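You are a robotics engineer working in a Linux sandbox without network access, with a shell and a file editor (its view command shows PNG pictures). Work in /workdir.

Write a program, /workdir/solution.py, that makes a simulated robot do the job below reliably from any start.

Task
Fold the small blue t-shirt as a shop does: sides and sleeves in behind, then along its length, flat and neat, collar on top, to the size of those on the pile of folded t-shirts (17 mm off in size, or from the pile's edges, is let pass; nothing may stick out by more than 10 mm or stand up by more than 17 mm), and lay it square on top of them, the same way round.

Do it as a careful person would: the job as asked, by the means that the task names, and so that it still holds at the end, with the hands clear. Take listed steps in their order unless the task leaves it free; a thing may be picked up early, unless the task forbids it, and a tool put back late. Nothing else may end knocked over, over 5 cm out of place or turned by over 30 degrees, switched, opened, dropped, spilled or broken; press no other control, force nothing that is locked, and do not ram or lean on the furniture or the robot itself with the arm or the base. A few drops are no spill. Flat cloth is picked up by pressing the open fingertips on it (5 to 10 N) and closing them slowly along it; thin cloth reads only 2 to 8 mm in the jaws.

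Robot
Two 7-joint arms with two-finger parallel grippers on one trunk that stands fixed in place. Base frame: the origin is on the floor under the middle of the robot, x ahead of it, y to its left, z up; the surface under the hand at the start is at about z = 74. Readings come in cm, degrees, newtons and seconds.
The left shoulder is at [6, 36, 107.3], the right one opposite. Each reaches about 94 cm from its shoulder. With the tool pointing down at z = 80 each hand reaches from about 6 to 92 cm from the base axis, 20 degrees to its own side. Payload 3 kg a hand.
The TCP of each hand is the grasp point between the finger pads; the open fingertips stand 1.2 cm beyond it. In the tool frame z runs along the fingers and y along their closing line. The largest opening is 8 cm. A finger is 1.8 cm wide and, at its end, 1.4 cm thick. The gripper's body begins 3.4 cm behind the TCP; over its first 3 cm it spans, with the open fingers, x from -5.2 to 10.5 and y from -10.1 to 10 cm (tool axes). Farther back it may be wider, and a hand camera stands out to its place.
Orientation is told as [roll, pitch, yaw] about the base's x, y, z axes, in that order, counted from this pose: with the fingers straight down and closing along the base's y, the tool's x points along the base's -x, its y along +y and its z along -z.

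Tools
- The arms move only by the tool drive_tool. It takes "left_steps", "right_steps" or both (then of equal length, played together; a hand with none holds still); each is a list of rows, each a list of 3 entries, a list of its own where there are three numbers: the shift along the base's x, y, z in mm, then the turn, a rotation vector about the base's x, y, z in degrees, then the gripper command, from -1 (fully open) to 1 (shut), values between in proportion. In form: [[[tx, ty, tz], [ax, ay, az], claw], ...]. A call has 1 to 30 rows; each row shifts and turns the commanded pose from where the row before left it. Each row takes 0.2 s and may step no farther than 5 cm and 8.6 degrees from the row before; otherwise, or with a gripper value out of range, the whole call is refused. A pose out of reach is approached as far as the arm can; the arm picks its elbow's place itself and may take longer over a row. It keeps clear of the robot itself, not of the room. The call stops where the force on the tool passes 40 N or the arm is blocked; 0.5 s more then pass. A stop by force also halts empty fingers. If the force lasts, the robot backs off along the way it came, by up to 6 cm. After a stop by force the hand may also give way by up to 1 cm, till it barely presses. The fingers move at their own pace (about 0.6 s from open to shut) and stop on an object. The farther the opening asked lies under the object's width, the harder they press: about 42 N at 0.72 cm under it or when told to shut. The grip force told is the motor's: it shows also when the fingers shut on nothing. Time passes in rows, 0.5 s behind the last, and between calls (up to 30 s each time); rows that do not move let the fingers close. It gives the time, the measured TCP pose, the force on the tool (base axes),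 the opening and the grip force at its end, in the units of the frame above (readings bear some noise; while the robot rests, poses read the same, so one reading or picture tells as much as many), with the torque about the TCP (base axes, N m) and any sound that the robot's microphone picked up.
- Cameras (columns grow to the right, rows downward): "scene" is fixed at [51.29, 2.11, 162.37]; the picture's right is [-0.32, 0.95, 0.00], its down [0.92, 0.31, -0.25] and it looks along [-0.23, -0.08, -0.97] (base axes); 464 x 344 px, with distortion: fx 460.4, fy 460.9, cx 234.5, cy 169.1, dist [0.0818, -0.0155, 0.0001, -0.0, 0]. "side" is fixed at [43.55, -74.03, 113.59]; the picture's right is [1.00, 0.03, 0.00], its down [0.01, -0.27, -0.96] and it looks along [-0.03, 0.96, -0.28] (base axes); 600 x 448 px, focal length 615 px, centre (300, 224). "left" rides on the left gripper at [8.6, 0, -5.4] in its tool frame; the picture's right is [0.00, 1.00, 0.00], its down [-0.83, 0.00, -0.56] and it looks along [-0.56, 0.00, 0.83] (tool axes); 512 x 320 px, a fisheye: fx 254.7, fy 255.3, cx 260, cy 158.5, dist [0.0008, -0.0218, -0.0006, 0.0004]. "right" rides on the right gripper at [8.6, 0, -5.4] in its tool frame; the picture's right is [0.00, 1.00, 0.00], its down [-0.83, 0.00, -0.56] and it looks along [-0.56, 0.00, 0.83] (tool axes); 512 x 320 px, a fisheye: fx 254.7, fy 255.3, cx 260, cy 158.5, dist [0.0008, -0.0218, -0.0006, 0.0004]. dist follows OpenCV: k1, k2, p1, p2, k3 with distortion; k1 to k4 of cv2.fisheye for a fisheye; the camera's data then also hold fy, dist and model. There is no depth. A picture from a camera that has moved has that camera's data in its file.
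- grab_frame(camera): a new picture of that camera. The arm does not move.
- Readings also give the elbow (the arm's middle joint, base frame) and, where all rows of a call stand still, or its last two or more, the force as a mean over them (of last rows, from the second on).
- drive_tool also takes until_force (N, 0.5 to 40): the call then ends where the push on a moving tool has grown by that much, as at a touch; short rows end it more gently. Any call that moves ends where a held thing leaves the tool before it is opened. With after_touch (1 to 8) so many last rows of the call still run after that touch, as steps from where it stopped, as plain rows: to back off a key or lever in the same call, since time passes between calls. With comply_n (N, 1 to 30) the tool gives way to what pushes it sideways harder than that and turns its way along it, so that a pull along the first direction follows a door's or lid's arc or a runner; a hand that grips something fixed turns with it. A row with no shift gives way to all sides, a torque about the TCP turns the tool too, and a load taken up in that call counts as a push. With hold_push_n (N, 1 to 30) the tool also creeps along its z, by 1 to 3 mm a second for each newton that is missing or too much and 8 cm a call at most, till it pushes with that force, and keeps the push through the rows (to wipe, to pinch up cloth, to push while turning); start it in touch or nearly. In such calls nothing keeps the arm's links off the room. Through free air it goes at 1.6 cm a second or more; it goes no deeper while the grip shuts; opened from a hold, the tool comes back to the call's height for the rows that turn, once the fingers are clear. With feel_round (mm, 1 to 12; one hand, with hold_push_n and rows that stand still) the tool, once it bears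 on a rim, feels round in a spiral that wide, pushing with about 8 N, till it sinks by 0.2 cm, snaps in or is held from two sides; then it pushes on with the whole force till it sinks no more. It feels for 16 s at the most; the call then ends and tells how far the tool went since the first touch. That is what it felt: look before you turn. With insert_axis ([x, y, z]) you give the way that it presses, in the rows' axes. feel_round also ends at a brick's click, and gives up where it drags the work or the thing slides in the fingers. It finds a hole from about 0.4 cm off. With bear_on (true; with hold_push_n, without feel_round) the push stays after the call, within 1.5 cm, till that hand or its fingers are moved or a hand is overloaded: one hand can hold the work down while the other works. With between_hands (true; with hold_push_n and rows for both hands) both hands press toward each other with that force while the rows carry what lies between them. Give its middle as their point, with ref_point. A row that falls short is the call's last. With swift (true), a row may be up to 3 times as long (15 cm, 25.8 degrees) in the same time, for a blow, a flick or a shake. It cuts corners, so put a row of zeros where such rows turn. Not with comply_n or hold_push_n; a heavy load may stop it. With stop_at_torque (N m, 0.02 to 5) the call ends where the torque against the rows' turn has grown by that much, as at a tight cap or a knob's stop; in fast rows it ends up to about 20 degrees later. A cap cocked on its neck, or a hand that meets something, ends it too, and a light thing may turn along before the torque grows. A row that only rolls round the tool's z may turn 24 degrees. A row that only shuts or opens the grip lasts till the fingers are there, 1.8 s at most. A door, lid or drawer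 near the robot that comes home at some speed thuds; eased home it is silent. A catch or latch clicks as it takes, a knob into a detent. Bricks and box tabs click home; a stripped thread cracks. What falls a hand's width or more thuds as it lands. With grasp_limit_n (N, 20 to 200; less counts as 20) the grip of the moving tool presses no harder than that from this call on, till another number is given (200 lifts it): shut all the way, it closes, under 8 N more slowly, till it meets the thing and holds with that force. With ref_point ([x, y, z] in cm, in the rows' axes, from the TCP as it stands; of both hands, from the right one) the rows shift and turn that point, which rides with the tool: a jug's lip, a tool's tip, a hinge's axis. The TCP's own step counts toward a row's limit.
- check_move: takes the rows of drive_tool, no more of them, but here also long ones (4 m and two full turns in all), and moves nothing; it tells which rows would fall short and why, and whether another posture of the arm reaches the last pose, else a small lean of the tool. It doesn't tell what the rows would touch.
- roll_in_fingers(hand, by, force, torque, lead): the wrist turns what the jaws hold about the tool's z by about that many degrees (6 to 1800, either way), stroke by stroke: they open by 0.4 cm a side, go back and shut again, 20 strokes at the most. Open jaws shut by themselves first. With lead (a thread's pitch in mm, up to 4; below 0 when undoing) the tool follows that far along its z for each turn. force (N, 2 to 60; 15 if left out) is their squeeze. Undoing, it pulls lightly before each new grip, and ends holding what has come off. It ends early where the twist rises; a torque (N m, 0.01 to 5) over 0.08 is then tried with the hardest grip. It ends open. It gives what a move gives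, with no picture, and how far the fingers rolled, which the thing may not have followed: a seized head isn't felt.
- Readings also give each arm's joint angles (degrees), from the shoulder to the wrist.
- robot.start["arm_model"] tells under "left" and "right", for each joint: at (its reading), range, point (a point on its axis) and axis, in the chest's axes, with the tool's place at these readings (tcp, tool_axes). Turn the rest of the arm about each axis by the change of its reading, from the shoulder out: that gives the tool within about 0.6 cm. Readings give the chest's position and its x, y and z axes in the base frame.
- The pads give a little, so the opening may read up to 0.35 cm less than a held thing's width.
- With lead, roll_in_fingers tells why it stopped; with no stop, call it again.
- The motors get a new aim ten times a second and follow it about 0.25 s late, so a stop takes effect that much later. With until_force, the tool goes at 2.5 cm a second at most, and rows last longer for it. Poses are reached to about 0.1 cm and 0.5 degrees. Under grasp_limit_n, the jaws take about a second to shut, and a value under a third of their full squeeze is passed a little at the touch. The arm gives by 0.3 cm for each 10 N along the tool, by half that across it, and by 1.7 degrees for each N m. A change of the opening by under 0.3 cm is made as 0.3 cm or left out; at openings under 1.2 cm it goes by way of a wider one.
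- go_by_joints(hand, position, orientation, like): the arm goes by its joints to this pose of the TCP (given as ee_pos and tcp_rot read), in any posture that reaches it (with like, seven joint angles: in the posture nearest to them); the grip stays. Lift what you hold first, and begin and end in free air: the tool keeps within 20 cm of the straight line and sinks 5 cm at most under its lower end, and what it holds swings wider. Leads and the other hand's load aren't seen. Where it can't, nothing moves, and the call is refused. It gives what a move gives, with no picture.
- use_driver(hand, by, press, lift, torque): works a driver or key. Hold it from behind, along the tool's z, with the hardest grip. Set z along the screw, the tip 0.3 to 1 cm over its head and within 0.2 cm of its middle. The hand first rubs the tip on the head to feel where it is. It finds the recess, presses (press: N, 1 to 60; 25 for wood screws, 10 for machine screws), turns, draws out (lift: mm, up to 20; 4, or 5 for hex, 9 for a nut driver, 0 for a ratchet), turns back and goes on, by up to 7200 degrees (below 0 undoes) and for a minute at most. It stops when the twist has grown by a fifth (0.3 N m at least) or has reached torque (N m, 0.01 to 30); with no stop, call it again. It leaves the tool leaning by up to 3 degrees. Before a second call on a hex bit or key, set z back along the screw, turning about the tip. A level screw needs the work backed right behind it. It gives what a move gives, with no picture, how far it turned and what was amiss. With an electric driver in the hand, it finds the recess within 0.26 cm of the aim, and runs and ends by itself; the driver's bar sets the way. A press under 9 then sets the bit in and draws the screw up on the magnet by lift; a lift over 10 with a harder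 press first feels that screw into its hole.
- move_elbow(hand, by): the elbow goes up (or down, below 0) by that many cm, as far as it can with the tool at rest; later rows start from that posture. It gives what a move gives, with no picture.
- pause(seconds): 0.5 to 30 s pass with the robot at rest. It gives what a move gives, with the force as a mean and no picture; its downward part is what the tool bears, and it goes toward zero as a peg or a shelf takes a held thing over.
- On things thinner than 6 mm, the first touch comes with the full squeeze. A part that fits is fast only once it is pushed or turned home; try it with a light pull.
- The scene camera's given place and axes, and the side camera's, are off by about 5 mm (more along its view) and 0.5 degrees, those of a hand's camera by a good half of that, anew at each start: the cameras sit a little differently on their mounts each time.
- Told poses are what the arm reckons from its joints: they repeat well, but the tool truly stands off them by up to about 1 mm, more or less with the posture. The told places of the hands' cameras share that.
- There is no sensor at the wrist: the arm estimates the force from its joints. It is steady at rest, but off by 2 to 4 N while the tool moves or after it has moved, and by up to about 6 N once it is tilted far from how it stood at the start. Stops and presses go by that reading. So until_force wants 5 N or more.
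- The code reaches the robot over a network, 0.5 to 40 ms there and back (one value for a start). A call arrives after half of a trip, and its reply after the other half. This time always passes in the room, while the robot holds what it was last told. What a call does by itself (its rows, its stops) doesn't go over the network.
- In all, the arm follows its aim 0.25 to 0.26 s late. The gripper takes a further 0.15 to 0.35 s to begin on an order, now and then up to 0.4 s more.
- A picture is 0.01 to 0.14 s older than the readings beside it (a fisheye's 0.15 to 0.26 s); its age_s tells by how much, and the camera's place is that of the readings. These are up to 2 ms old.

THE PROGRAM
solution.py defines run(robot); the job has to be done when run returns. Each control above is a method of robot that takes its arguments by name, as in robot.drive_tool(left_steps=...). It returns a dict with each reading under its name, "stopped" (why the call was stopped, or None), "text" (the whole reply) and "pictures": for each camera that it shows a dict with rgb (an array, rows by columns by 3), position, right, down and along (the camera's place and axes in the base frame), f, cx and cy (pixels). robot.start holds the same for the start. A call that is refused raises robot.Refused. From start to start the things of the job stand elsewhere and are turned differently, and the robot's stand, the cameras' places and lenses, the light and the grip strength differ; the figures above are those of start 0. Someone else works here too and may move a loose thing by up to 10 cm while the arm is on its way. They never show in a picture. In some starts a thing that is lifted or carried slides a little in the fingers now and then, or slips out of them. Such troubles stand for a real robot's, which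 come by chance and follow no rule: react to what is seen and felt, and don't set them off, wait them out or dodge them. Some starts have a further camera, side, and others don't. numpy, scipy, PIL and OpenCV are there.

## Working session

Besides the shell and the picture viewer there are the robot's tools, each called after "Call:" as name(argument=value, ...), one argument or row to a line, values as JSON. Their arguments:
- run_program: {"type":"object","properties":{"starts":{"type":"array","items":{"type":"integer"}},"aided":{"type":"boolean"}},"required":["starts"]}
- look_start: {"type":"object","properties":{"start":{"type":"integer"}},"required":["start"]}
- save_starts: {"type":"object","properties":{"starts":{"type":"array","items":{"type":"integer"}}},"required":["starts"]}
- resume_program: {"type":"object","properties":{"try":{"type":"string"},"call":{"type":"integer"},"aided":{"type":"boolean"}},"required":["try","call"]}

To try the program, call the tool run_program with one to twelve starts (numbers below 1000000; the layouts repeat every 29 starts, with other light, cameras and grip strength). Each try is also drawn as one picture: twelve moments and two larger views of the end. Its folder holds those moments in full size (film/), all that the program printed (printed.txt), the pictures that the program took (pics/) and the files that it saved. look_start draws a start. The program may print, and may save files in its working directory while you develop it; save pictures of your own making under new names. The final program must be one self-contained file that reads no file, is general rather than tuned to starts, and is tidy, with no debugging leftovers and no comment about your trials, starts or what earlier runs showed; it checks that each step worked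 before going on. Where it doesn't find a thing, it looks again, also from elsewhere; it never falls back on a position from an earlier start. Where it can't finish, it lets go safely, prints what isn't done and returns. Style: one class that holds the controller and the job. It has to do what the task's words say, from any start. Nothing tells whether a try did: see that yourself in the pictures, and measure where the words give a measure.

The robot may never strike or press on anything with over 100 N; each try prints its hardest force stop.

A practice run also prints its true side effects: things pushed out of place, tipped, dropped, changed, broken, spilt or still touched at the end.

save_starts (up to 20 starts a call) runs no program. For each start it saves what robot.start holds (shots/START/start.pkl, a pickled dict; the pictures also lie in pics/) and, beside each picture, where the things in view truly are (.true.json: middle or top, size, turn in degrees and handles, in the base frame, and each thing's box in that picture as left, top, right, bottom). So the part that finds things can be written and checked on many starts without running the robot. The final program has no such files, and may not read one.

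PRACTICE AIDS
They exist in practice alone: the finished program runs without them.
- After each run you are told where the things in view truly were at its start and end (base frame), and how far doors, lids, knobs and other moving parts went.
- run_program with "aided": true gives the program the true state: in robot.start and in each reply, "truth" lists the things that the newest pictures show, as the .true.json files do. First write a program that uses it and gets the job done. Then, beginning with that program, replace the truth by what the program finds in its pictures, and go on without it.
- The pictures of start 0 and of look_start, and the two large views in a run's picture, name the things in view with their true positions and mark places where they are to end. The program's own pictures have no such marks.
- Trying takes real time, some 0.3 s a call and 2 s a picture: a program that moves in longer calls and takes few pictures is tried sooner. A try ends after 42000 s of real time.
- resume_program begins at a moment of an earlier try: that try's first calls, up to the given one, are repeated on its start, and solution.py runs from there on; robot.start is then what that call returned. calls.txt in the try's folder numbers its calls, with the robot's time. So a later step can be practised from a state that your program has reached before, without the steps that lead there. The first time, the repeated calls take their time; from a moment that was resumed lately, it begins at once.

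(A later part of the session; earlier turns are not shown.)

View /tmp/m.png

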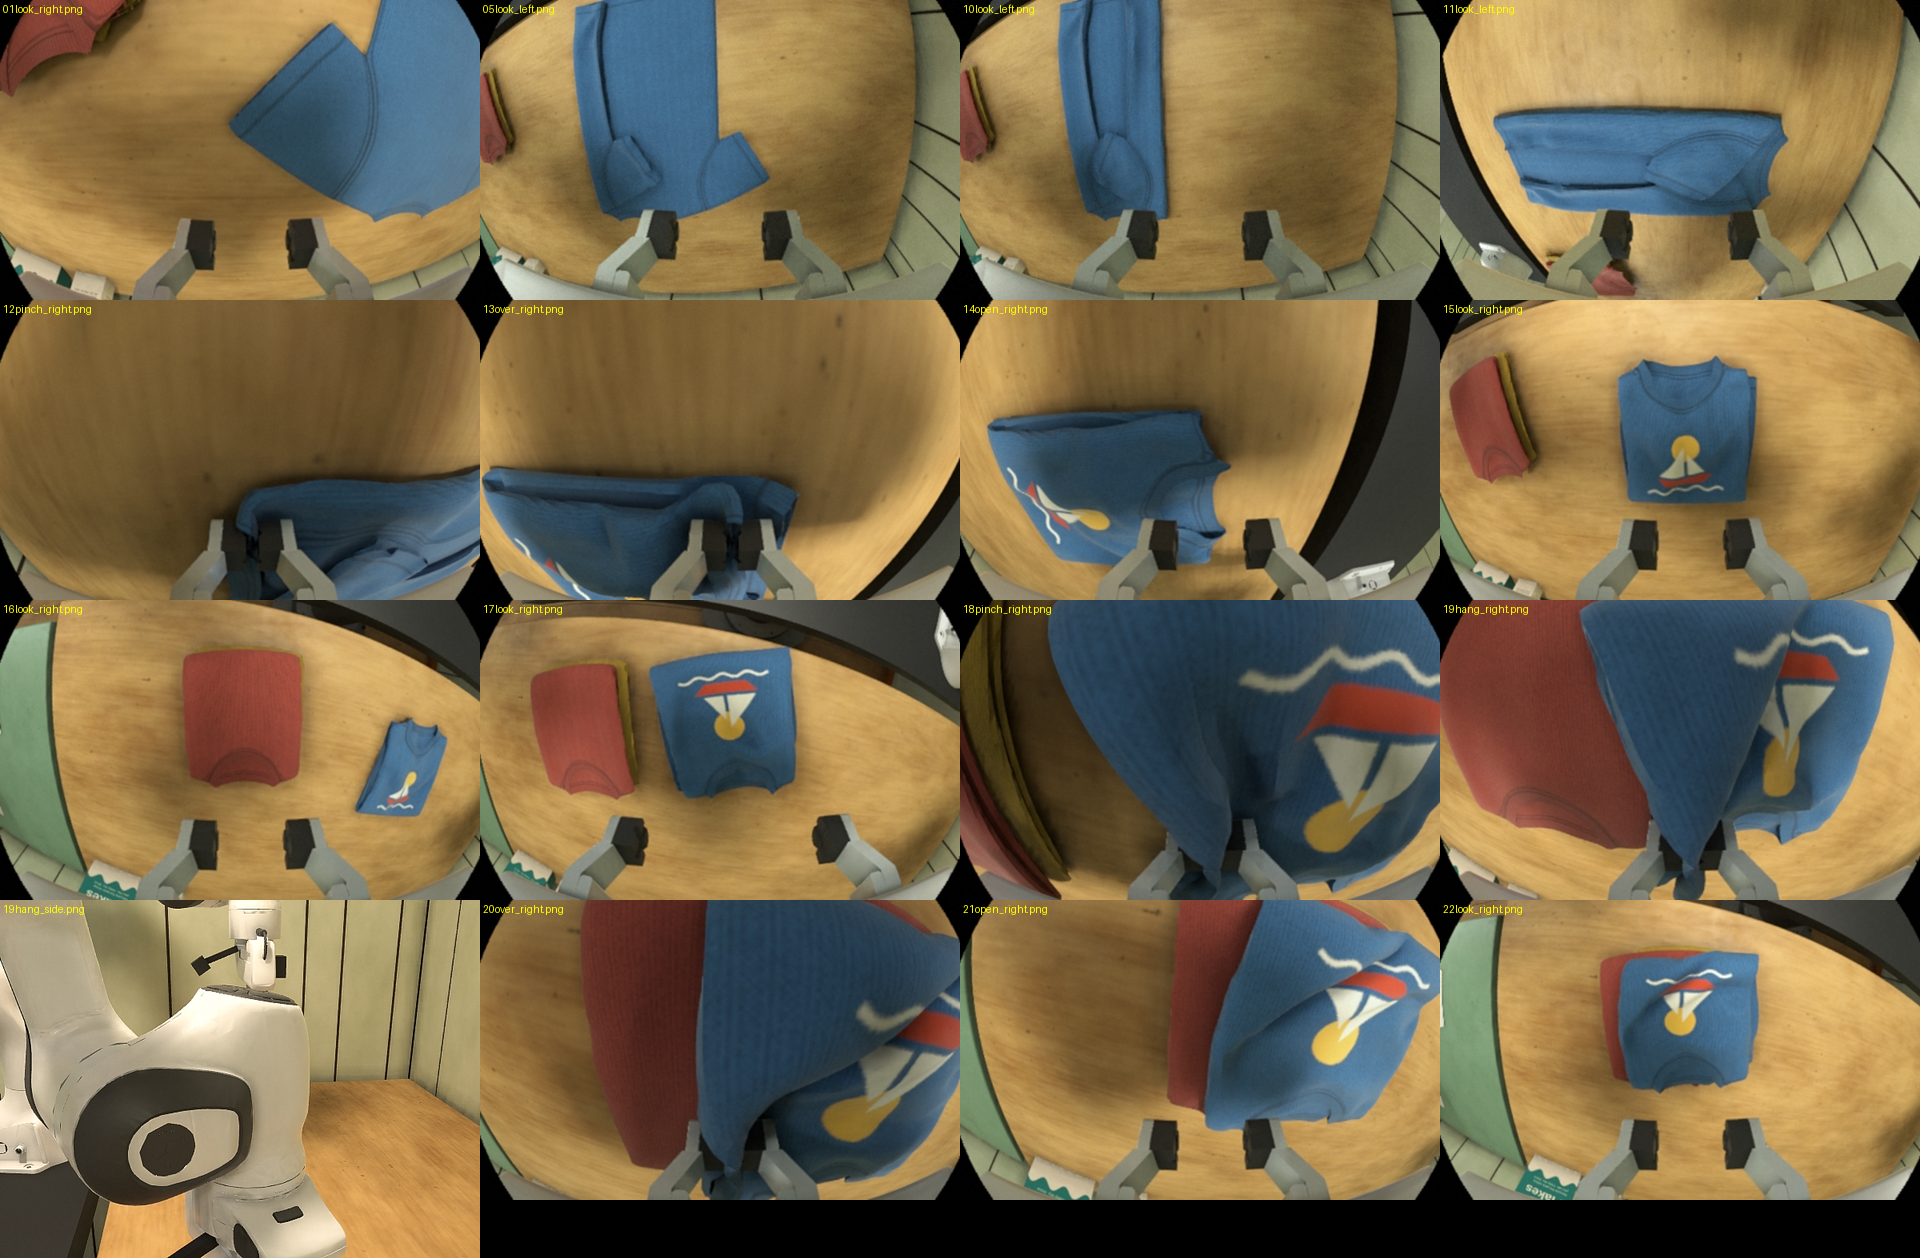

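```bash
cd /workdir && cat src.py
```

```text
"""Fold a t-shirt as a shop does and lay it on the pile of folded ones.

Lengths are in cm and angles in degrees. A frame is (x, y, heading) on the table; its
own coordinates are (along, across), with "along" pointing from the hem to the collar.
"""
import cv2
import numpy as np
from scipy.ndimage import map_coordinates
from scipy.optimize import least_squares
from scipy.spatial.transform import Rotation


class ShirtFolder:
    HANDS = ("left", "right")
    SIDE = {"left": 1, "right": -1}

    # Half of the shirt's outline, from the middle of the hem to the middle of the neck.
    HALF_OUTLINE = np.array([(0, 0), (0, 16.65), (26.2, 16.65), (24.8, 20.45), (33.8, 26.05),
                             (39.35, 16.75), (40.85, 13.45), (43.3, 7.2), (44.9, 5.45),
                             (43.5, 2.8), (43.15, 0)])
    LENGTH = 44.9
    FINGERTIP = 1.2

    # The top view that all pictures are mapped to.
    CELL = 0.2
    GRID_X = np.arange(8, 102, CELL, dtype=np.float32)
    GRID_Y = np.arange(-85, 75, CELL, dtype=np.float32)

    SHOULDER = {"left": np.array([6.0, 36.0]), "right": np.array([6.0, -36.0])}
    REACH = 78.3
    WALL = 92.5

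    SLEEVE = (34.0, 25.9, 10, 3.3)
    HEM = (1.8, 16.65, 0, 3.0)
    FOLD_IN = (1.15, 1.15)
    PRESS = -0.15
    END_BITE = 4.6
    END_ACROSS = 7.5
    END_ROUND = 0.88
    END_LAY = 2.0
    PULL = 65
    PULL_BITE = 4.2
    PULL_HEIGHT = 3.3
    CLOSE_ROWS = 4

    class Trouble(Exception):
        """A step did not work."""

    def __init__(self, robot):
        self.robot = robot
        self.state = robot.start
        self.table = 74.0
        self.aim = {}
        self.gap = {hand: self.state[hand + "_opening"] for hand in self.HANDS}
        self.camera_shift = {hand: self.camera_offset(hand) for hand in self.HANDS}
        for hand in self.HANDS:
            self.resync(hand)

    # ------------------------------------------------------------------ geometry

    @staticmethod
    def heading(angle):
        return np.array([np.cos(np.radians(angle)), np.sin(np.radians(angle))])

    def to_base(self, frame, local):
        c, s = self.heading(frame[2])
        return np.asarray(local) @ np.array([[c, s], [-s, c]]) + frame[:2]

    def to_local(self, frame, points):
        c, s = self.heading(frame[2])
        return (np.asarray(points)[..., :2] - frame[:2]) @ np.array([[c, -s], [s, c]])

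    def spot(self, frame, along, across, height):
        """The TCP's place with the fingertips this high above a point of the frame."""
        return np.append(self.to_base(frame, (along, across)), self.table + self.FINGERTIP + height)

    def attitude(self, yaw, lean=0.0, toward=0.0):
        """Fingers down, turned by yaw, with their tips leaning toward a heading."""
        axis = np.append(self.heading(toward - 90), 0)
        return Rotation.from_rotvec(lean * axis, degrees=True) * Rotation.from_euler("z", yaw, degrees=True)

    # -------------------------------------------------------------------- motion

    def place_of(self, hand):
        return np.array(self.state[hand + "_ee_pos"], float)

    def resync(self, hand):
        self.aim[hand] = (self.place_of(hand), Rotation.from_euler("xyz", self.state[hand + "_tcp_rot"], degrees=True))

    def rows_for(self, paths):
        """Rows through each hand's waypoints (place, attitude, opening; None keeps the last)."""
        now = {hand: (*self.aim[hand], self.gap[hand]) for hand in paths}
        rows = {hand: [] for hand in paths}
        for waypoints in zip(*paths.values()):
            legs, count = {}, 1
            for hand, waypoint in zip(paths, waypoints):
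                goal = tuple(old if new is None else new for old, new in zip(now[hand], waypoint))
                shift = np.asarray(goal[0]) - now[hand][0]
                turn = (goal[1] * now[hand][1].inv()).as_rotvec(degrees=True)
                count = max(count, int(np.ceil(max(np.linalg.norm(shift) / 4.8, np.linalg.norm(turn) / 8.4))))
                legs[hand] = (shift, turn, float(np.clip(1 - goal[2] / 4, -1, 1)))
                now[hand] = goal
            for hand, (shift, turn, claw) in legs.items():
                rows[hand] += [[(10 * shift / count).tolist(), (turn / count).tolist(), claw]] * count
        return rows

    def drive(self, rows, **options):
        self.state = self.robot.drive_tool(**{hand + "_steps": steps for hand, steps in rows.items()}, **options)
        for hand, steps in rows.items():
            place, attitude = self.aim[hand]
            for shift, turn, claw in steps:
                place = place + np.array(shift) / 10
                attitude = Rotation.from_rotvec(turn, degrees=True) * attitude
            self.aim[hand] = (place, attitude)
            self.gap[hand] = 4 * (1 - claw)
            if self.state["stopped"] or np.linalg.norm(place - self.place_of(hand)) > 1.0:
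                self.resync(hand)
            elif "hold_push_n" in options:
                place[2] = self.place_of(hand)[2] - 0.03 * options["hold_push_n"]

    def move(self, **paths):
        rows = self.rows_for(paths)
        for first in range(0, len(next(iter(rows.values()))), 30):
            self.drive({hand: steps[first:first + 30] for hand, steps in rows.items()})
            if self.state["stopped"]:
                raise self.Trouble(self.state["stopped"])

    # -------------------------------------------------------------------- vision

    def camera_offset(self, hand):
        """How far a hand's camera sits to the right of its told place, from the open fingers' mirror line."""
        picture = self.state["pictures"][hand]
        grey = cv2.GaussianBlur(picture["rgb"].min(axis=2).astype(np.float32), (0, 0), 1.0)
        slope = cv2.Sobel(np.log(grey + 20), cv2.CV_32F, 1, 0)[235:280]
        told = float(self.project(picture, *self.place_of(hand))[0])
        arms, doubled = np.arange(85, 135), round(2 * told) + np.arange(-40, 41)
        scores = [-(slope[:, k // 2 - arms] * slope[:, k - k // 2 + arms]).sum() for k in doubled]
        return 0.048 * (told - doubled[np.argmax(scores)] / 2)

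    def corrected(self, camera, picture):
        shift = self.camera_shift.get(camera, 0.0)
        return {**picture, "position": np.array(picture["position"]) + shift * np.array(picture["right"])}

    def look(self, *cameras):
        return [self.corrected(camera, self.robot.grab_frame(camera=camera)["pictures"][camera]) for camera in cameras]

    @staticmethod
    def project(picture, x, y, z):
        """Pixel coordinates of base-frame points; -1 where the camera cannot see them."""
        offset = [v - np.float32(p) for v, p in zip((x, y, z), picture["position"])]
        a, b, depth = (sum(v * np.float32(c) for v, c in zip(offset, picture[axis]))
                       for axis in ("right", "down", "along"))
        k = [float(v) for v in picture.get("dist", np.zeros(5))]
        if picture.get("model") == "fisheye":
            radius = np.hypot(a, b) + 1e-6
            angle = np.arctan2(radius, depth)
            t = angle * angle
            scale = angle * (1 + t * (k[0] + t * (k[1] + t * (k[2] + t * k[3])))) / radius
            seen = angle < 1.0
        else:
            front = np.maximum(depth, 1)
            t = np.minimum((a * a + b * b) / (front * front), 1)
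            scale = (1 + t * (k[0] + t * (k[1] + t * k[4]))) / front
            seen = (depth > 1) & (t < 0.8)
        column = picture["f"] * a * scale + picture["cx"]
        row = picture.get("fy", picture["f"]) * b * scale + picture["cy"]
        return np.where(seen, column, -1).astype(np.float32), row.astype(np.float32)

    def top_view(self, picture, colour, z):
        """Two masks on the plane at height z: the cloth of that colour, and what lies round it."""
        r, g, b = cv2.split(cv2.GaussianBlur(picture["rgb"].astype(np.float32), (0, 0), 0.7))
        cool = (b - r) / (r + g + b + 15)
        if colour == "blue":
            sure = (cool > 0.12) & (b > 1.1 * g)
            score = np.where(cv2.dilate(sure.astype(np.uint8), np.ones((5, 5))) > 0, cool, np.minimum(cool, -0.02))
            around = cool < -0.1
        else:
            score = (r - 2 * g + b) / (r + g + b + 15) - 0.09
            around = (cool < -0.1) & (score < -0.05)
        maps = self.project(picture, self.GRID_X[:, None], self.GRID_Y[None, :], np.float32(z))
        cloth = cv2.remap(score, *maps, cv2.INTER_LINEAR, borderValue=-1) > 0
        cloth = cv2.morphologyEx(cloth.astype(np.uint8), cv2.MORPH_OPEN, cv2.getStructuringElement(cv2.MORPH_CROSS, (3, 3)))
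        return cloth > 0, cv2.remap(around.astype(np.uint8), *maps, cv2.INTER_NEAREST) > 0

    def cells(self, mask):
        return np.column_stack([self.GRID_X[rows], self.GRID_Y[columns]]).astype(float)

    def edge_points(self, view):
        """Points where the cloth borders on the table or the pile, and not on a finger."""
        cloth, around = (mask.astype(np.uint8) for mask in view)
        rim = cv2.morphologyEx(cloth, cv2.MORPH_GRADIENT, cv2.getStructuringElement(cv2.MORPH_CROSS, (3, 3)))
        return self.cells((rim > 0) & (cv2.dilate(around, np.ones((7, 7), np.uint8)) > 0))

    def shape(self, right=-30.0, left=30.0, hem=0.0):
        """The shirt's outline once everything beyond the given lines is folded in."""
        outline = np.vstack([self.HALF_OUTLINE, self.HALF_OUTLINE[::-1] * (1, -1)])
        mask = np.zeros((1000, 1000), np.uint8)
        cv2.fillPoly(mask, [np.round((outline[:, ::-1] * 10 + (500, 200)) * 16).astype(np.int32)], 1, shift=4)
        mask[:200 + round(hem * 10)] = 0
        mask[:, :500 + round(right * 10)] = 0
        mask[:, 501 + round(left * 10):] = 0
        distance = cv2.distanceTransform(1 - mask, cv2.DIST_L2, 5) - cv2.distanceTransform(mask, cv2.DIST_L2, 5)
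        return distance / 10

    @staticmethod
    def outside(shape, local):
        """Signed distance of points from a shape's outline."""
        return map_coordinates(shape, (local * 10 + (200, 500)).T, order=1, mode="nearest")

    def search(self, views, shape):
        """The frame in which the shape best covers the cloth that the views show."""
        score = np.clip(sum(cloth.astype(np.float32) - around for cloth, around in views), -1, 1)
        score = cv2.copyMakeBorder(score[::5, ::5], 36, 36, 36, 36, cv2.BORDER_CONSTANT, value=0)
        offsets = np.stack(np.meshgrid(np.arange(-36, 37), np.arange(-36, 37), indexing="ij"), -1).reshape(-1, 2)
        best = (-np.inf, None)
        for angle in range(-180, 180, 5):
            local = self.to_local(np.array([0, 0, angle]), offsets) + (self.LENGTH / 2, 0)
            stamp = (self.outside(shape, local) < 0).astype(np.float32).reshape(73, 73)
            _, value, _, (column, row) = cv2.minMaxLoc(cv2.matchTemplate(score, stamp, cv2.TM_CCORR))
            if value > best[0]:
                middle = np.array([self.GRID_X[0] + row, self.GRID_Y[0] + column])
                best = (value, np.append(middle - self.heading(angle) * self.LENGTH / 2, angle))
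        return best[1]

    def fit(self, points, shape, frame, keep=None):
        """Refine a frame on edge points; also gives the share of them that lie on the outline."""
        if keep is not None:
            points = points[keep(self.to_local(frame, points))]
        if len(points) < 100:
            return frame, 0.0
        points = points[::max(1, len(points) // 800)]
        for reach in (1.5, 0.3):
            frame = least_squares(lambda f: self.outside(shape, self.to_local(f, points)), frame, loss="cauchy",
                                  f_scale=reach, diff_step=None, max_nfev=25).x
        return frame, float(np.mean(np.abs(self.outside(shape, self.to_local(frame, points))) < 0.8))
< truncated lines 256-306 >
...  def look_down(self, frame, floor):
        """A picture of a folded shirt from above, by the right hand."""
        here = self.aim["right"][0]
        self.move(right=[(np.append(here[:2], max(here[2], self.table + floor + 9)), None, None),
                         (self.spot(frame, -3, 0, floor + 25), self.attitude(frame[2], 12, frame[2] + 180), None)])
        return self.look("right")[0]

    # --------------------------------------------------------------------- cloth

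    def slide(self, frame, goals, sites, height):
        """Press open fingertips on the cloth at each hand's site and slide it through the goal frames."""
        def pose(where, hand, above):
            along, across, yaw = sites[hand]
            return self.spot(where, along, across, above), self.attitude(where[2] + yaw), 8.0

        self.move(**{hand: [pose(frame, hand, height + 8)] for hand in sites})
        path = []
        for begin, end in zip([frame] + goals, goals):
            count = int(max(np.linalg.norm((end - begin)[:2]) / 3, abs(end[2] - begin[2]) / 8)) + 1
            path += [begin + (end - begin) * share for share in np.linspace(0, 1, count + 1)[1:]]
        self.move(**{hand: [pose(frame, hand, height + 1.5)] + [pose(where, hand, height) for where in [frame] * 2 + path + goals[-1:]]
                     + [pose(goals[-1], hand, height + 4), pose(goals[-1], hand, height + 8)] for hand in sites})

    def edge_grip(self, point, outward, bite, yaw, lean=3):
        """A pinch on an edge: the outer finger comes down on the table just beside it."""
        return {"middle": point + self.heading(outward) * (0.35 - bite / 2), "outward": outward, "bite": bite, "yaw": yaw, "lean": lean}

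    def over(self, grip, height):
        place = np.append(grip["middle"], self.table + self.FINGERTIP + height)
        return place, self.attitude(grip["yaw"], grip["lean"], grip["outward"] + 180), grip["bite"]

    def pinch(self, grips, height):
        """Press the open fingertips down and sweep the edge in against the inner finger."""
        self.move(**{hand: [self.over(grip, height + 2.2), self.over(grip, height + 0.7), self.over(grip, height)]
                     for hand, grip in grips.items()})
        paths = {}
        for hand, grip in grips.items():
            inward = -np.append(self.heading(grip["outward"]), 0) * grip["bite"] / 2
            paths[hand] = [(self.aim[hand][0] + inward * share, None, grip["bite"] * (1 - share))
                           for share in np.linspace(0, 1, self.CLOSE_ROWS + 1)[1:]] + [(None, None, 0)]
        self.move(**paths)

    def turn_over(self, frame, grips, axis, creases, heights, yaws, roundness=0.88):
        """Swing the held edge over the crease, in half an ellipse, and lay it down."""
        paths = {}
        for hand in grips:
            start = self.to_local(frame, self.aim[hand][0])
            radius = start[axis] - creases[hand]
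            paths[hand] = []
            for share in np.linspace(0, 1, 15)[1:]:
                local = start.copy()
                local[axis] = creases[hand] + radius * np.cos(np.pi * share)
                height = roundness * abs(radius) * np.sin(np.pi * share) + 0.3 + (heights[hand] - 0.3) * share
                yaw = grips[hand]["yaw"] + (yaws[hand] - grips[hand]["yaw"]) * share
                paths[hand].append((self.spot(frame, *local, height), self.attitude(yaw), None))
        self.move(**paths)

    def let_go(self, onward):
        """Open with the rear finger at rest, tip the held edge over with it, and rise."""
        paths = {}
        for hand, angle in onward.items():
            place, ahead, up = self.aim[hand][0], np.append(self.heading(angle), 0), np.array([0, 0, 1.0])
            paths[hand] = [(place + 0.5 * ahead, None, 1.5), (place + 1.3 * ahead, None, 3.0),
                           (place + 2.2 * ahead, None, None), (place + 3.2 * ahead, None, None),
                           (place + 4.2 * ahead + 0.3 * up, None, None), (place + 5 * ahead + 3 * up, None, None),
                           (place + 4 * ahead + 7 * up, None, None)]
        self.move(**paths)

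    # ----------------------------------------------------------------------- job

    def stand_back(self, frame):
        self.move(**{hand: [(self.spot(frame, along, 17 * self.SIDE[hand], 30), self.attitude(frame[2], 14, frame[2] + 180), 4.0)]
                     for hand, along in (("left", 20), ("right", 20))})
        return self.look(*self.HANDS)

    def clearance(self, frame, outline):
        """The least distance of the shirt's outline from the pile."""
        local = np.abs(self.to_local(self.pile, self.to_base(frame, outline))) - (self.length / 2, self.width / 2)
        return np.linalg.norm(np.maximum(local, 0), axis=1).min()

    def make_room(self, frame, far, near, folded):
        """Slide the shirt, if need be, to where the far hand can fold its side and the pile is not in the way."""
        side = self.SIDE[far]
        corners = self.HALF_OUTLINE[1:7] * (1, -1)
        outline = np.vstack([np.linspace(a, b, 8) for a, b in zip(corners, corners[1:])])
        if folded:
            outline[:, 1] = np.maximum(outline[:, 1], -self.width / 2)
        now = self.clearance(frame, outline)

        def stretch(where, hands):
            return max(np.linalg.norm(self.to_base(where, (34, -7 * self.SIDE[hand])) - self.SHOULDER[hand]) for hand in hands)

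        def nearest(where):
            return self.to_base(where, [(0, 16), (0, -16)])[:, 0].min()

        if stretch(frame, [far]) < self.REACH and now > 2.5:
            return frame
        moves = [np.array([x, y, turn]) for x in range(-12, 13, 2) for y in range(-20, 21, 2) for turn in range(-15, 16, 5)]
        for move in sorted(moves, key=lambda m: np.linalg.norm(m * (1.2, 1, 0.5))):
            goal = np.append(self.to_base(frame, (22, 0)) + move[:2] - 22 * self.heading(frame[2] + move[2]), frame[2] + move[2])
            if (stretch(goal, [far] if folded else self.HANDS) < self.REACH - 1.5 and nearest(goal) > min(21, nearest(frame) - 0.1)
                    and self.clearance(goal, outline) > 3.5 and self.clearance((frame + goal) / 2, outline) > min(now, 3) - 0.3):
                break
        else:
            raise self.Trouble("there is no room to fold the shirt")
        lead = side if folded or abs(move[1]) < 1 else int(np.sign(move[1]))
        outer = "left" if lead > 0 else "right"
        inner = "right" if lead > 0 else "left"
        self.note("make room", move, goal, now)
        self.slide(frame, [goal], {outer: (32.5, 17.5 * lead, 0), inner: (5, 9.5 * lead, 0)}, 0.1)
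        return goal

    def side_grips(self, frames, far, near):
        side = self.SIDE[far]
        grips = {}
        for hand, (along, across, skew, bite) in ((far, self.SLEEVE), (near, self.HEM)):
            frame = frames[hand]
            grips[hand] = self.edge_grip(self.to_base(frame, (along, side * across)), frame[2] + side * (90 - skew),
                                         bite, frame[2] - side * skew)
        return grips

    def nudge(self, points, shape, frame, site):
        """Shift a frame so that it fits best round one site."""
        points = points[np.linalg.norm(points - site, axis=1) < 8]
        points = points[np.abs(self.outside(shape, self.to_local(frame, points))) < 1.5]
        if len(points) < 40:
            return frame
        shift = least_squares(lambda d: np.append(self.outside(shape, self.to_local(frame, points - d)), d), (0.01, 0.01),
                              loss="cauchy", f_scale=0.3, diff_step=0.1).x
        return frame + np.append(shift, 0)

    def fold_side(self, frame, far, near, crease):
        side = self.SIDE[far]
        shape = self.shape()
        grips = self.side_grips(dict.fromkeys(self.HANDS, frame), far, near)
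        self.move(**{hand: [self.over(grip, 10)] for hand, grip in grips.items()})
        seen = {hand: self.edges([picture], "blue", self.table + 0.2) for hand, picture in zip(self.HANDS, self.look(*self.HANDS))}
        frame, match = self.fit(np.vstack(list(seen.values())), shape, frame, lambda local: local[:, 1] * side > -5)
        frames = {hand: self.nudge(seen[hand], shape, frame, grips[hand]["middle"]) for hand in self.HANDS}
        self.note("close look", frame, match, frames[far] - frame, frames[near] - frame)
        grips = self.side_grips(frames, far, near)
        self.pinch(grips, self.PRESS)
        skew = self.SLEEVE[2]
        self.turn_over(frame, grips, 1, {far: side * (crease + self.FOLD_IN[0]), near: side * (crease + self.FOLD_IN[1])},
                       {far: 1.4 if side < 0 else 1.8, near: 1.1}, {far: frame[2] + side * skew, near: frame[2]})
        self.let_go({far: frame[2] - side * (90 - skew), near: frame[2] - side * 90})
        return frame

    def find_strip(self, frame, pictures):
        points = self.edges(pictures, "blue", self.table + 0.5)
        frame, match = self.fit(points, self.shape(-self.width / 2, self.width / 2), frame)
        frame, widths = self.square_up(points, frame, 0, self.LENGTH)
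        self.note("strip", frame, match, widths)
        return frame, widths

    def fold_length(self, frame):
        goal = np.array([32.0, max(2.0, self.pile[1] + 36), 0.0])
        if np.any(np.abs(frame - goal) > (3, 5, 8)):
            self.slide(frame, [goal], {"left": (33, 0, 0), "right": (9, 0, 0)}, 0.7)
            frame = goal
        self.move(**{hand: [(self.spot(frame, 30, 13 * side, 20), self.attitude(frame[2] - 90 * side), self.END_BITE)]
                     for hand, side in self.SIDE.items()})
        frame, widths = self.find_strip(frame, self.look(*self.HANDS))
        edge = np.interp(self.END_ACROSS - 0.9, *self.HALF_OUTLINE[8:4:-1, ::-1].T)
        grips = {hand: self.edge_grip(self.to_base(frame, (edge, side * self.END_ACROSS)), frame[2], self.END_BITE, frame[2] - 90 * side)
                 for hand, side in self.SIDE.items()}
        self.move(**{hand: [self.over(grip, 6)] for hand, grip in grips.items()})
        self.pinch(grips, 0.1)
        crease = self.LENGTH - self.length - 0.3
        self.turn_over(frame, grips, 0, dict.fromkeys(grips, crease), dict.fromkeys(grips, self.END_LAY),
                       {hand: grip["yaw"] for hand, grip in grips.items()}, self.END_ROUND)
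        self.let_go(dict.fromkeys(grips, frame[2] + 180))
        return np.append(self.to_base(frame, (self.LENGTH - 1.5 * self.length - 2, 0)), frame[2] + 180)

    def find_packet(self, frame, floor, turn=0):
        points = self.contour(self.look_down(frame + (0, 0, turn), floor), "blue", self.table + floor + 1.0)
        if points is None:
            raise self.Trouble("the folded shirt is not seen")
        frame, length, width = self.box(points, frame[2])
        self.note("packet", frame, length, width)
        return frame, length, width

    def find_pile(self, frame):
        points = self.contour(self.look_down(frame, self.rise), "red", self.table + self.rise - 1.0)
        if points is None:
            raise self.Trouble("the pile is not seen")
        self.pile, length, width = self.box(points, self.collar_heading(points))
        self.note("pile", self.pile, length, width)

    def lay_on_pile(self, frame):
        self.move(left=[(self.spot(frame, 0, -14, 25), None, None), (np.array([45, 32, 102.0]), self.attitude(0), None)],
                  right=[(self.spot(frame, 0, 14, 20), None, None), (self.spot(frame, 3, 5, 25), self.attitude(frame[2] - 180, 12, frame[2]), None)])
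        frame, length, width = self.find_packet(frame, 0, -180)
        self.find_pile(self.pile)
        distance = (self.width + 4.5) / np.sin(np.radians(self.PULL)) if self.PULL > 45 else 33
        stage = distance * self.heading(self.PULL)
        goals = [np.append(self.to_base(self.pile, (stage[0], across)), self.pile[2]) for across in (max(29, stage[1] + 3), stage[1])]
        self.slide(frame, goals, {"right": (0, 0, 0)}, 1.25)
        frame, length, width = self.find_packet(goals[-1], 0)
        if self.PULL > 45:
            inside = width / 2 - self.PULL_BITE + 0.35
            grip = self.edge_grip(self.to_base(frame, (-inside / np.tan(np.radians(self.PULL)), -width / 2)), frame[2] - 90, self.PULL_BITE, frame[2])
        else:
            grip = self.edge_grip(self.to_base(frame, (0.4 - length / 2, 0.4 - width / 2)), frame[2] + 220, self.PULL_BITE, frame[2] - 50)
        self.move(right=[self.over(grip, 7)])
        self.pinch({"right": grip}, 0.7)
        begin = self.aim["right"][0][:2]
        end = self.to_base(self.pile, self.to_local(frame, begin) - 0.3 * self.heading(self.PULL))
        top = self.rise + self.PULL_HEIGHT
        path = [(np.append(begin + (end - begin) * share, self.table + self.FINGERTIP + height), self.attitude(grip["yaw"]), None)
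                for share, height in ((0, 2.5), (0.02, 4.5), (0.05, top - 0.5), (0.1, top), (0.2, top), (0.3, top), (0.4, top), (0.5, top),
                                      (0.6, top), (0.7, top), (0.8, top - 0.3), (0.9, top - 1), (1, self.rise + 1.3))]
        self.move(right=path[:6])
        self.note("hang")
        self.move(right=path[6:])
        self.let_go({"right": grip["outward"]})
        self.find_packet(self.pile, self.rise)

    def note(self, *things):
        pass

    def run(self):
        self.length, self.width, self.rise = 22.7, 18.7, 4.2
        views = [self.top_view(self.corrected(camera, picture), "blue", self.table + 0.2) for camera, picture in self.state["pictures"].items()]
        shape = self.shape()
        frame = self.search(views, shape)
        self.move(left=[(self.spot(frame, 12, 12, 32), self.attitude(frame[2], 14, frame[2] + 180), 4.0)],
                  right=[(np.array([47, -42, 110.0]), self.attitude(0, 14, 180), 4.0)])
        pictures = self.look(*self.HANDS)
        frame, match = self.fit(self.edges(pictures, "blue", self.table + 0.2), shape, frame)
        points = self.contour(pictures[1], "red", self.table + self.rise - 1)
        self.pile, length, width = self.box(points, self.collar_heading(points))
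        self.note("survey", frame, match, self.pile, length, width, self.camera_shift)
        frame = self.make_room(frame, "right", "left", False)
        frame = self.fold_side(frame, "right", "left", self.width / 2)
        points = self.edges(self.stand_back(frame), "blue", self.table + 0.3)
        frame, match = self.fit(points, shape, frame, lambda local: local[:, 1] > -5)
        local = self.to_local(frame, points)
        local = local[(local[:, 1] < -5) & (local[:, 0] > 2) & (local[:, 0] < 40)]
        self.note("first side", frame, match, 100 * self.line(*local.T))
        frame = self.make_room(frame, "left", "right", True)
        frame = self.fold_side(frame, "left", "right", self.width / 2)
        frame, widths = self.find_strip(frame, self.stand_back(frame))
        self.lay_on_pile(self.fold_length(frame))


def run(robot):
    ShirtFolder(robot).run()
```

```bash
cd /workdir && cat dev/tail.py dev/var.py dev/layouts.py dev/mock.py dev/om.py dev/mont.py dev/cam.py; ls runs shots | head -80; nproc
```

```text
import os, pickle, time
START = int(os.getcwd().split('start')[-1]) if 'start' in os.getcwd() else 0
np.set_printoptions(precision=2, suppress=True)
def log(*a):
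    with open('log.txt', 'a') as f: print(*[round(float(x), 2) if isinstance(x, (float, np.floating)) else np.array(x) if isinstance(x, list) and x and isinstance(x[0], (float, np.floating)) else x for x in a], file=f)
class Dev(ShirtFolder):
    n = 0
    def snap(self, tag, *cams):
        out = []
        for c in cams:
            try: r = self.robot.grab_frame(camera=c)
            except Exception: continue
            p = r['pictures'][c]; out.append(self.corrected(c, p)); self.truth = r.get('truth')
            pickle.dump(out[-1], open(f'{self.n:02d}{tag}_{c}.pkl', 'wb')); cv2.imwrite(f'{self.n:02d}{tag}_{c}.png', p['rgb'][..., ::-1])
        self.n += 1
        return out
    def look(self, *cams):
        out = self.snap('look', *cams)
        for t in self.truth or []:
            if 'red t' in t['name']: log('  red', t['centre'], t['yaw'] + 90)
            if 'blue t' in t['name']: log('  truth', t['own_corners'], t['neck'], t['top_z'], t['corners'])
        return out
    def drive(self, rows, **o):
        super().drive(rows, **o); s = self.state
        log('  t=%.1f' % s['t'], s['stopped'] or '', *['|%s %s err%s F%s o%.2f g%.0f' % (h[0], s[h+'_ee_pos'], self.place_of(h)-self.aim[h][0], s[h+'_contact_force'], s[h+'_opening'], s[h+'_grasp_force']) for h in rows])
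        log('    J', *['%s %s' % (s[h+'_elbow'], s[h+'_joint angles']) for h in rows])
    def pinch(self, grips, *a, **k):
        r = super().pinch(grips, *a, **k); self.snap('pinch', *grips); log('pinch', [(self.state[h+'_opening'], self.state[h+'_grasp_force']) for h in grips]); return r
    def let_go(self, onward, *a, **k):
        self.snap('over', *onward); r = super().let_go(onward, *a, **k); self.snap('open', *onward); return r
    def note(self, *t):
        log(*t)
        if t[0] in ('hang', 'laid'): self.snap(t[0], 'right', 'side')
def run(robot):
    d = Dev(robot); d.__dict__.update(VARIANTS.get(START, {})); log(VARIANTS.get(START, {}))
    d.run(); d.snap('end', 'side', 'scene')
VARIANTS={56:dict(PULL=65),53:dict(PULL=40,END_ROUND=0.75),42:dict(PULL=90,END_LAY=1.5),36:dict(PULL=75,END_ROUND=0.95,PULL_HEIGHT=4.5),35:dict(PULL=52,END_BITE=4.0),31:dict(PULL=65,PULL_BITE=3.4,END_LAY=2.5)}
LAYOUTS = [(27.4, 2.9, -9.6, 37.5, -51.8, -5.0), (29.9, 15.8, -2.4, 42.2, -36.5, -29.0), (27.6, -10.0, -2.4, 53.0, -50.2, -13.0), (30.4, 15.4, -7.5, 42.9, -31.1, -24.0), (31.3, 3.7, -2.0, 50.8, -43.1, -10.0), (32.8, 10.6, 2.6, 51.0, -31.2, 18.0), (30.4, 12.5, -14.3, 53.9, -33.4, 28.0), (37.5, 12.6, 11.7, 59.4, -35.4, -31.0), (34.4, -1.3, -1.6, 54.1, -39.0, 26.0), (25.6, -8.6, 7.1, 44.1, -41.2, -5.0), (29.1, 8.6, 1.8, 40.0, -41.6, -1.0), (29.8, 17.6, -16.0, 49.8, -40.1, -21.0), (25.9, 7.9, 12.1, 50.1, -36.8, 11.0), (27.3, 20.3, -7.9, 38.6, -29.9, 11.0), (32.7, -5.0, -1.4, 46.3, -40.3, -11.0), (33.9, -1.8, 6.5, 44.4, -49.2, 28.0), (26.4, -3.0, -8.1, 48.4, -56.6, -1.0), (26.2, -5.5, 1.9, 45.8, -50.6, -23.0), (34.0, 8.3, 0.3, 59.5, -39.7, -14.0), (37.3, 5.7, -1.0, 62.0, -37.5, 6.0), (24.2, 1.2, 0.3, 39.1, -43.6, -7.0), (32.8, 9.7, -13.2, 55.3, -45.4, 12.0), (33.0, 4.6, -3.8, 48.0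, -40.6, 16.0), (23.2, -7.2, 2.2, 52.7, -48.4, 15.0), (20.1, 6.7, 0.2, 51.4, -38.6, 34.0), (31.7, 7.9, -21.1, 51.5, -50.7, 6.0), (35.4, 1.3, -0.8, 57.0, -43.8, -2.0), (36.0, 14.2, 3.1, 61.4, -34.7, 2.0), (23.9, -3.6, 6.7, 45.5, -37.0, -1.0)]
# offline dry run: perfect arms, pictures replayed from the start state (catches exceptions in the early steps, prints plans)
import sys; sys.path[:0]=['/workdir','/workdir/dev']
import src, time
from tmpl import *
exec(open('/workdir/dev/layouts.py').read())
np.set_printoptions(precision=2,suppress=True)
class R: pass
for s in range(29):
    r=R(); r.start=pickle.load(open(f'/workdir/shots/{s}/start.pkl','rb')); f=src.ShirtFolder(r)
    f.length,f.width,f.rise=22.7,18.7,4.2; f.pile=np.array(LAYOUTS[s][3:]); fr=np.array(LAYOUTS[s][:3])
    f.slide=lambda *a:None; f.note=lambda *a:print(s,*a)
    try:
        fr=f.make_room(fr,'right','left',False); f.make_room(fr,'left','right',True)
    except Exception as e: print(s,repr(e))
    p=f.contour(r.start['pictures']['right'],'red',77.2)
    if p is not None and s%4==0:
        b=f.box(p,f.collar_heading(p)); print('   pile',s,b[0]-f.pile,np.array(b[1:]),f.camera_shift)
import sys,pickle,glob,os; sys.path.insert(0,'/workdir/dev')
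from cam import *
def om(files,xr,yr,res,cols,z=74.8,out='/tmp/m.png'):
    ims=[]
    for f in files:
        im=grid(ortho(pickle.load(open(f,'rb')),z,xr,yr,res),xr,yr,res)
        im=np.clip(im*(150/np.percentile(im[...,2],85)),0,255).astype('u1')
        cv2.putText(im,f.split('start')[-1][:-4],(3,im.shape[0]-5),0,0.45,(255,255,0)); ims.append(im)
    while len(ims)%cols: ims.append(0*ims[0])
    save(out,np.vstack([np.hstack(ims[i:i+cols]) for i in range(0,len(ims),cols)]))
import sys,glob,os
from PIL import Image, ImageDraw
def mont(files,out='/tmp/m.png',cols=3,w=600):
    ims=[Image.open(f).convert('RGB') for f in files]
    ims=[im.resize((w,int(im.height*w/im.width)),Image.LANCZOS) for im in ims]
    rows=[ims[i:i+cols] for i in range(0,len(ims),cols)]
    W=Image.new('RGB',(cols*w,sum(max(i.height for i in r) for r in rows))); y=0;k=0
    for r in rows:
        for j,im in enumerate(r):
            ImageDraw.Draw(im).text((3,3),os.path.basename(files[k]),fill='yellow');k+=1
            W.paste(im,(j*w,y))
        y+=max(i.height for i in r)
    W.save(out)
if __name__=='__main__':
    mont(sys.argv[3:],cols=int(sys.argv[1]),w=int(sys.argv[2]))
import numpy as np, cv2, json, pickle
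def project(cam, P):
    d = P - np.asarray(cam['position'], float)
    x, y, z = d @ np.asarray(cam['right']), d @ np.asarray(cam['down']), d @ np.asarray(cam['along'])
    k = cam.get('dist'); m = cam.get('model')
    if m == 'fisheye':
        r = np.hypot(x, y) + 1e-9; th = np.arctan2(r, z); t2 = th*th
        s = th*(1+t2*(k[0]+t2*(k[1]+t2*(k[2]+t2*k[3]))))/r
        a, b = x*s, y*s; ok = th < 1.08
    else:
        ok = z > 1; z = np.maximum(z, 1); a, b = x/z, y/z
        ok &= a*a+b*b < 0.8
        if k is not None:
            r2 = a*a+b*b; s = 1+r2*(k[0]+r2*(k[1]+r2*k[4]))
            a, b = a*s+2*k[2]*a*b+k[3]*(r2+2*a*a), b*s+k[2]*(r2+2*b*b)+2*k[3]*a*b
    return cam['f']*a+cam['cx'], cam.get('fy', cam['f'])*b+cam['cy'], ok
def ortho(cam, z=74.2, xr=(15,95), yr=(-75,55), res=0.1):
    xs = np.arange(xr[1], xr[0], -res); ys = np.arange(yr[1], yr[0], -res)
    X, Y = np.meshgrid(xs, ys, indexing='ij')
    u, v, ok = project(cam, np.stack([X, Y, np.full_like(X, z)], -1))
    u[~ok] = -10
    return cv2.remap(cam['rgb'], u.astype('f4'), v.astype('f4'), cv2.INTER_CUBIC)
def load(png):
    c = json.load(open(png[:-4]+'.json')); c['rgb'] = cv2.imread(png)[..., ::-1].copy(); return c
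def grid(im, xr, yr, res, step=5):
    im = im.copy()
    for x in range(int(np.ceil(xr[0]/step))*step, int(xr[1])+1, step):
        r = int(round((xr[1]-x)/res)); cv2.line(im, (0, r), (12, r), (255,255,255), 1); cv2.putText(im, str(x), (14, r+4), 0, 0.35, (255,255,255))
        for y in range(int(np.ceil(yr[0]/step))*step, int(yr[1])+1, step):
            cv2.circle(im, (int(round((yr[1]-y)/res)), r), 1, (255,255,255), -1)
    for y in range(int(np.ceil(yr[0]/step))*step, int(yr[1])+1, step):
        c = int(round((yr[1]-y)/res)); cv2.putText(im, str(y), (c-8, 12), 0, 0.35, (255,255,255))
    return im
def save(p, im): cv2.imwrite(p, im[..., ::-1])
runs:
002_start1
004_start1
005_start1
005_start18
005_start26
005_start4
006_start120
006_start149
006_start178
006_start207
006_start236
006_start33
006_start62
006_start91
007_start149
007_start178
007_start207
007_start236
007_start265
008_start207
009_start207
010_start4
011_start31
011_start35
011_start36
011_start42
011_start53
011_start56

shots:
0
1
10
11
12
13
14
15
16
17
18
19
2
20
21
22
23
24
25
26
27
28
3
4
5
6
7
8
9
2
```

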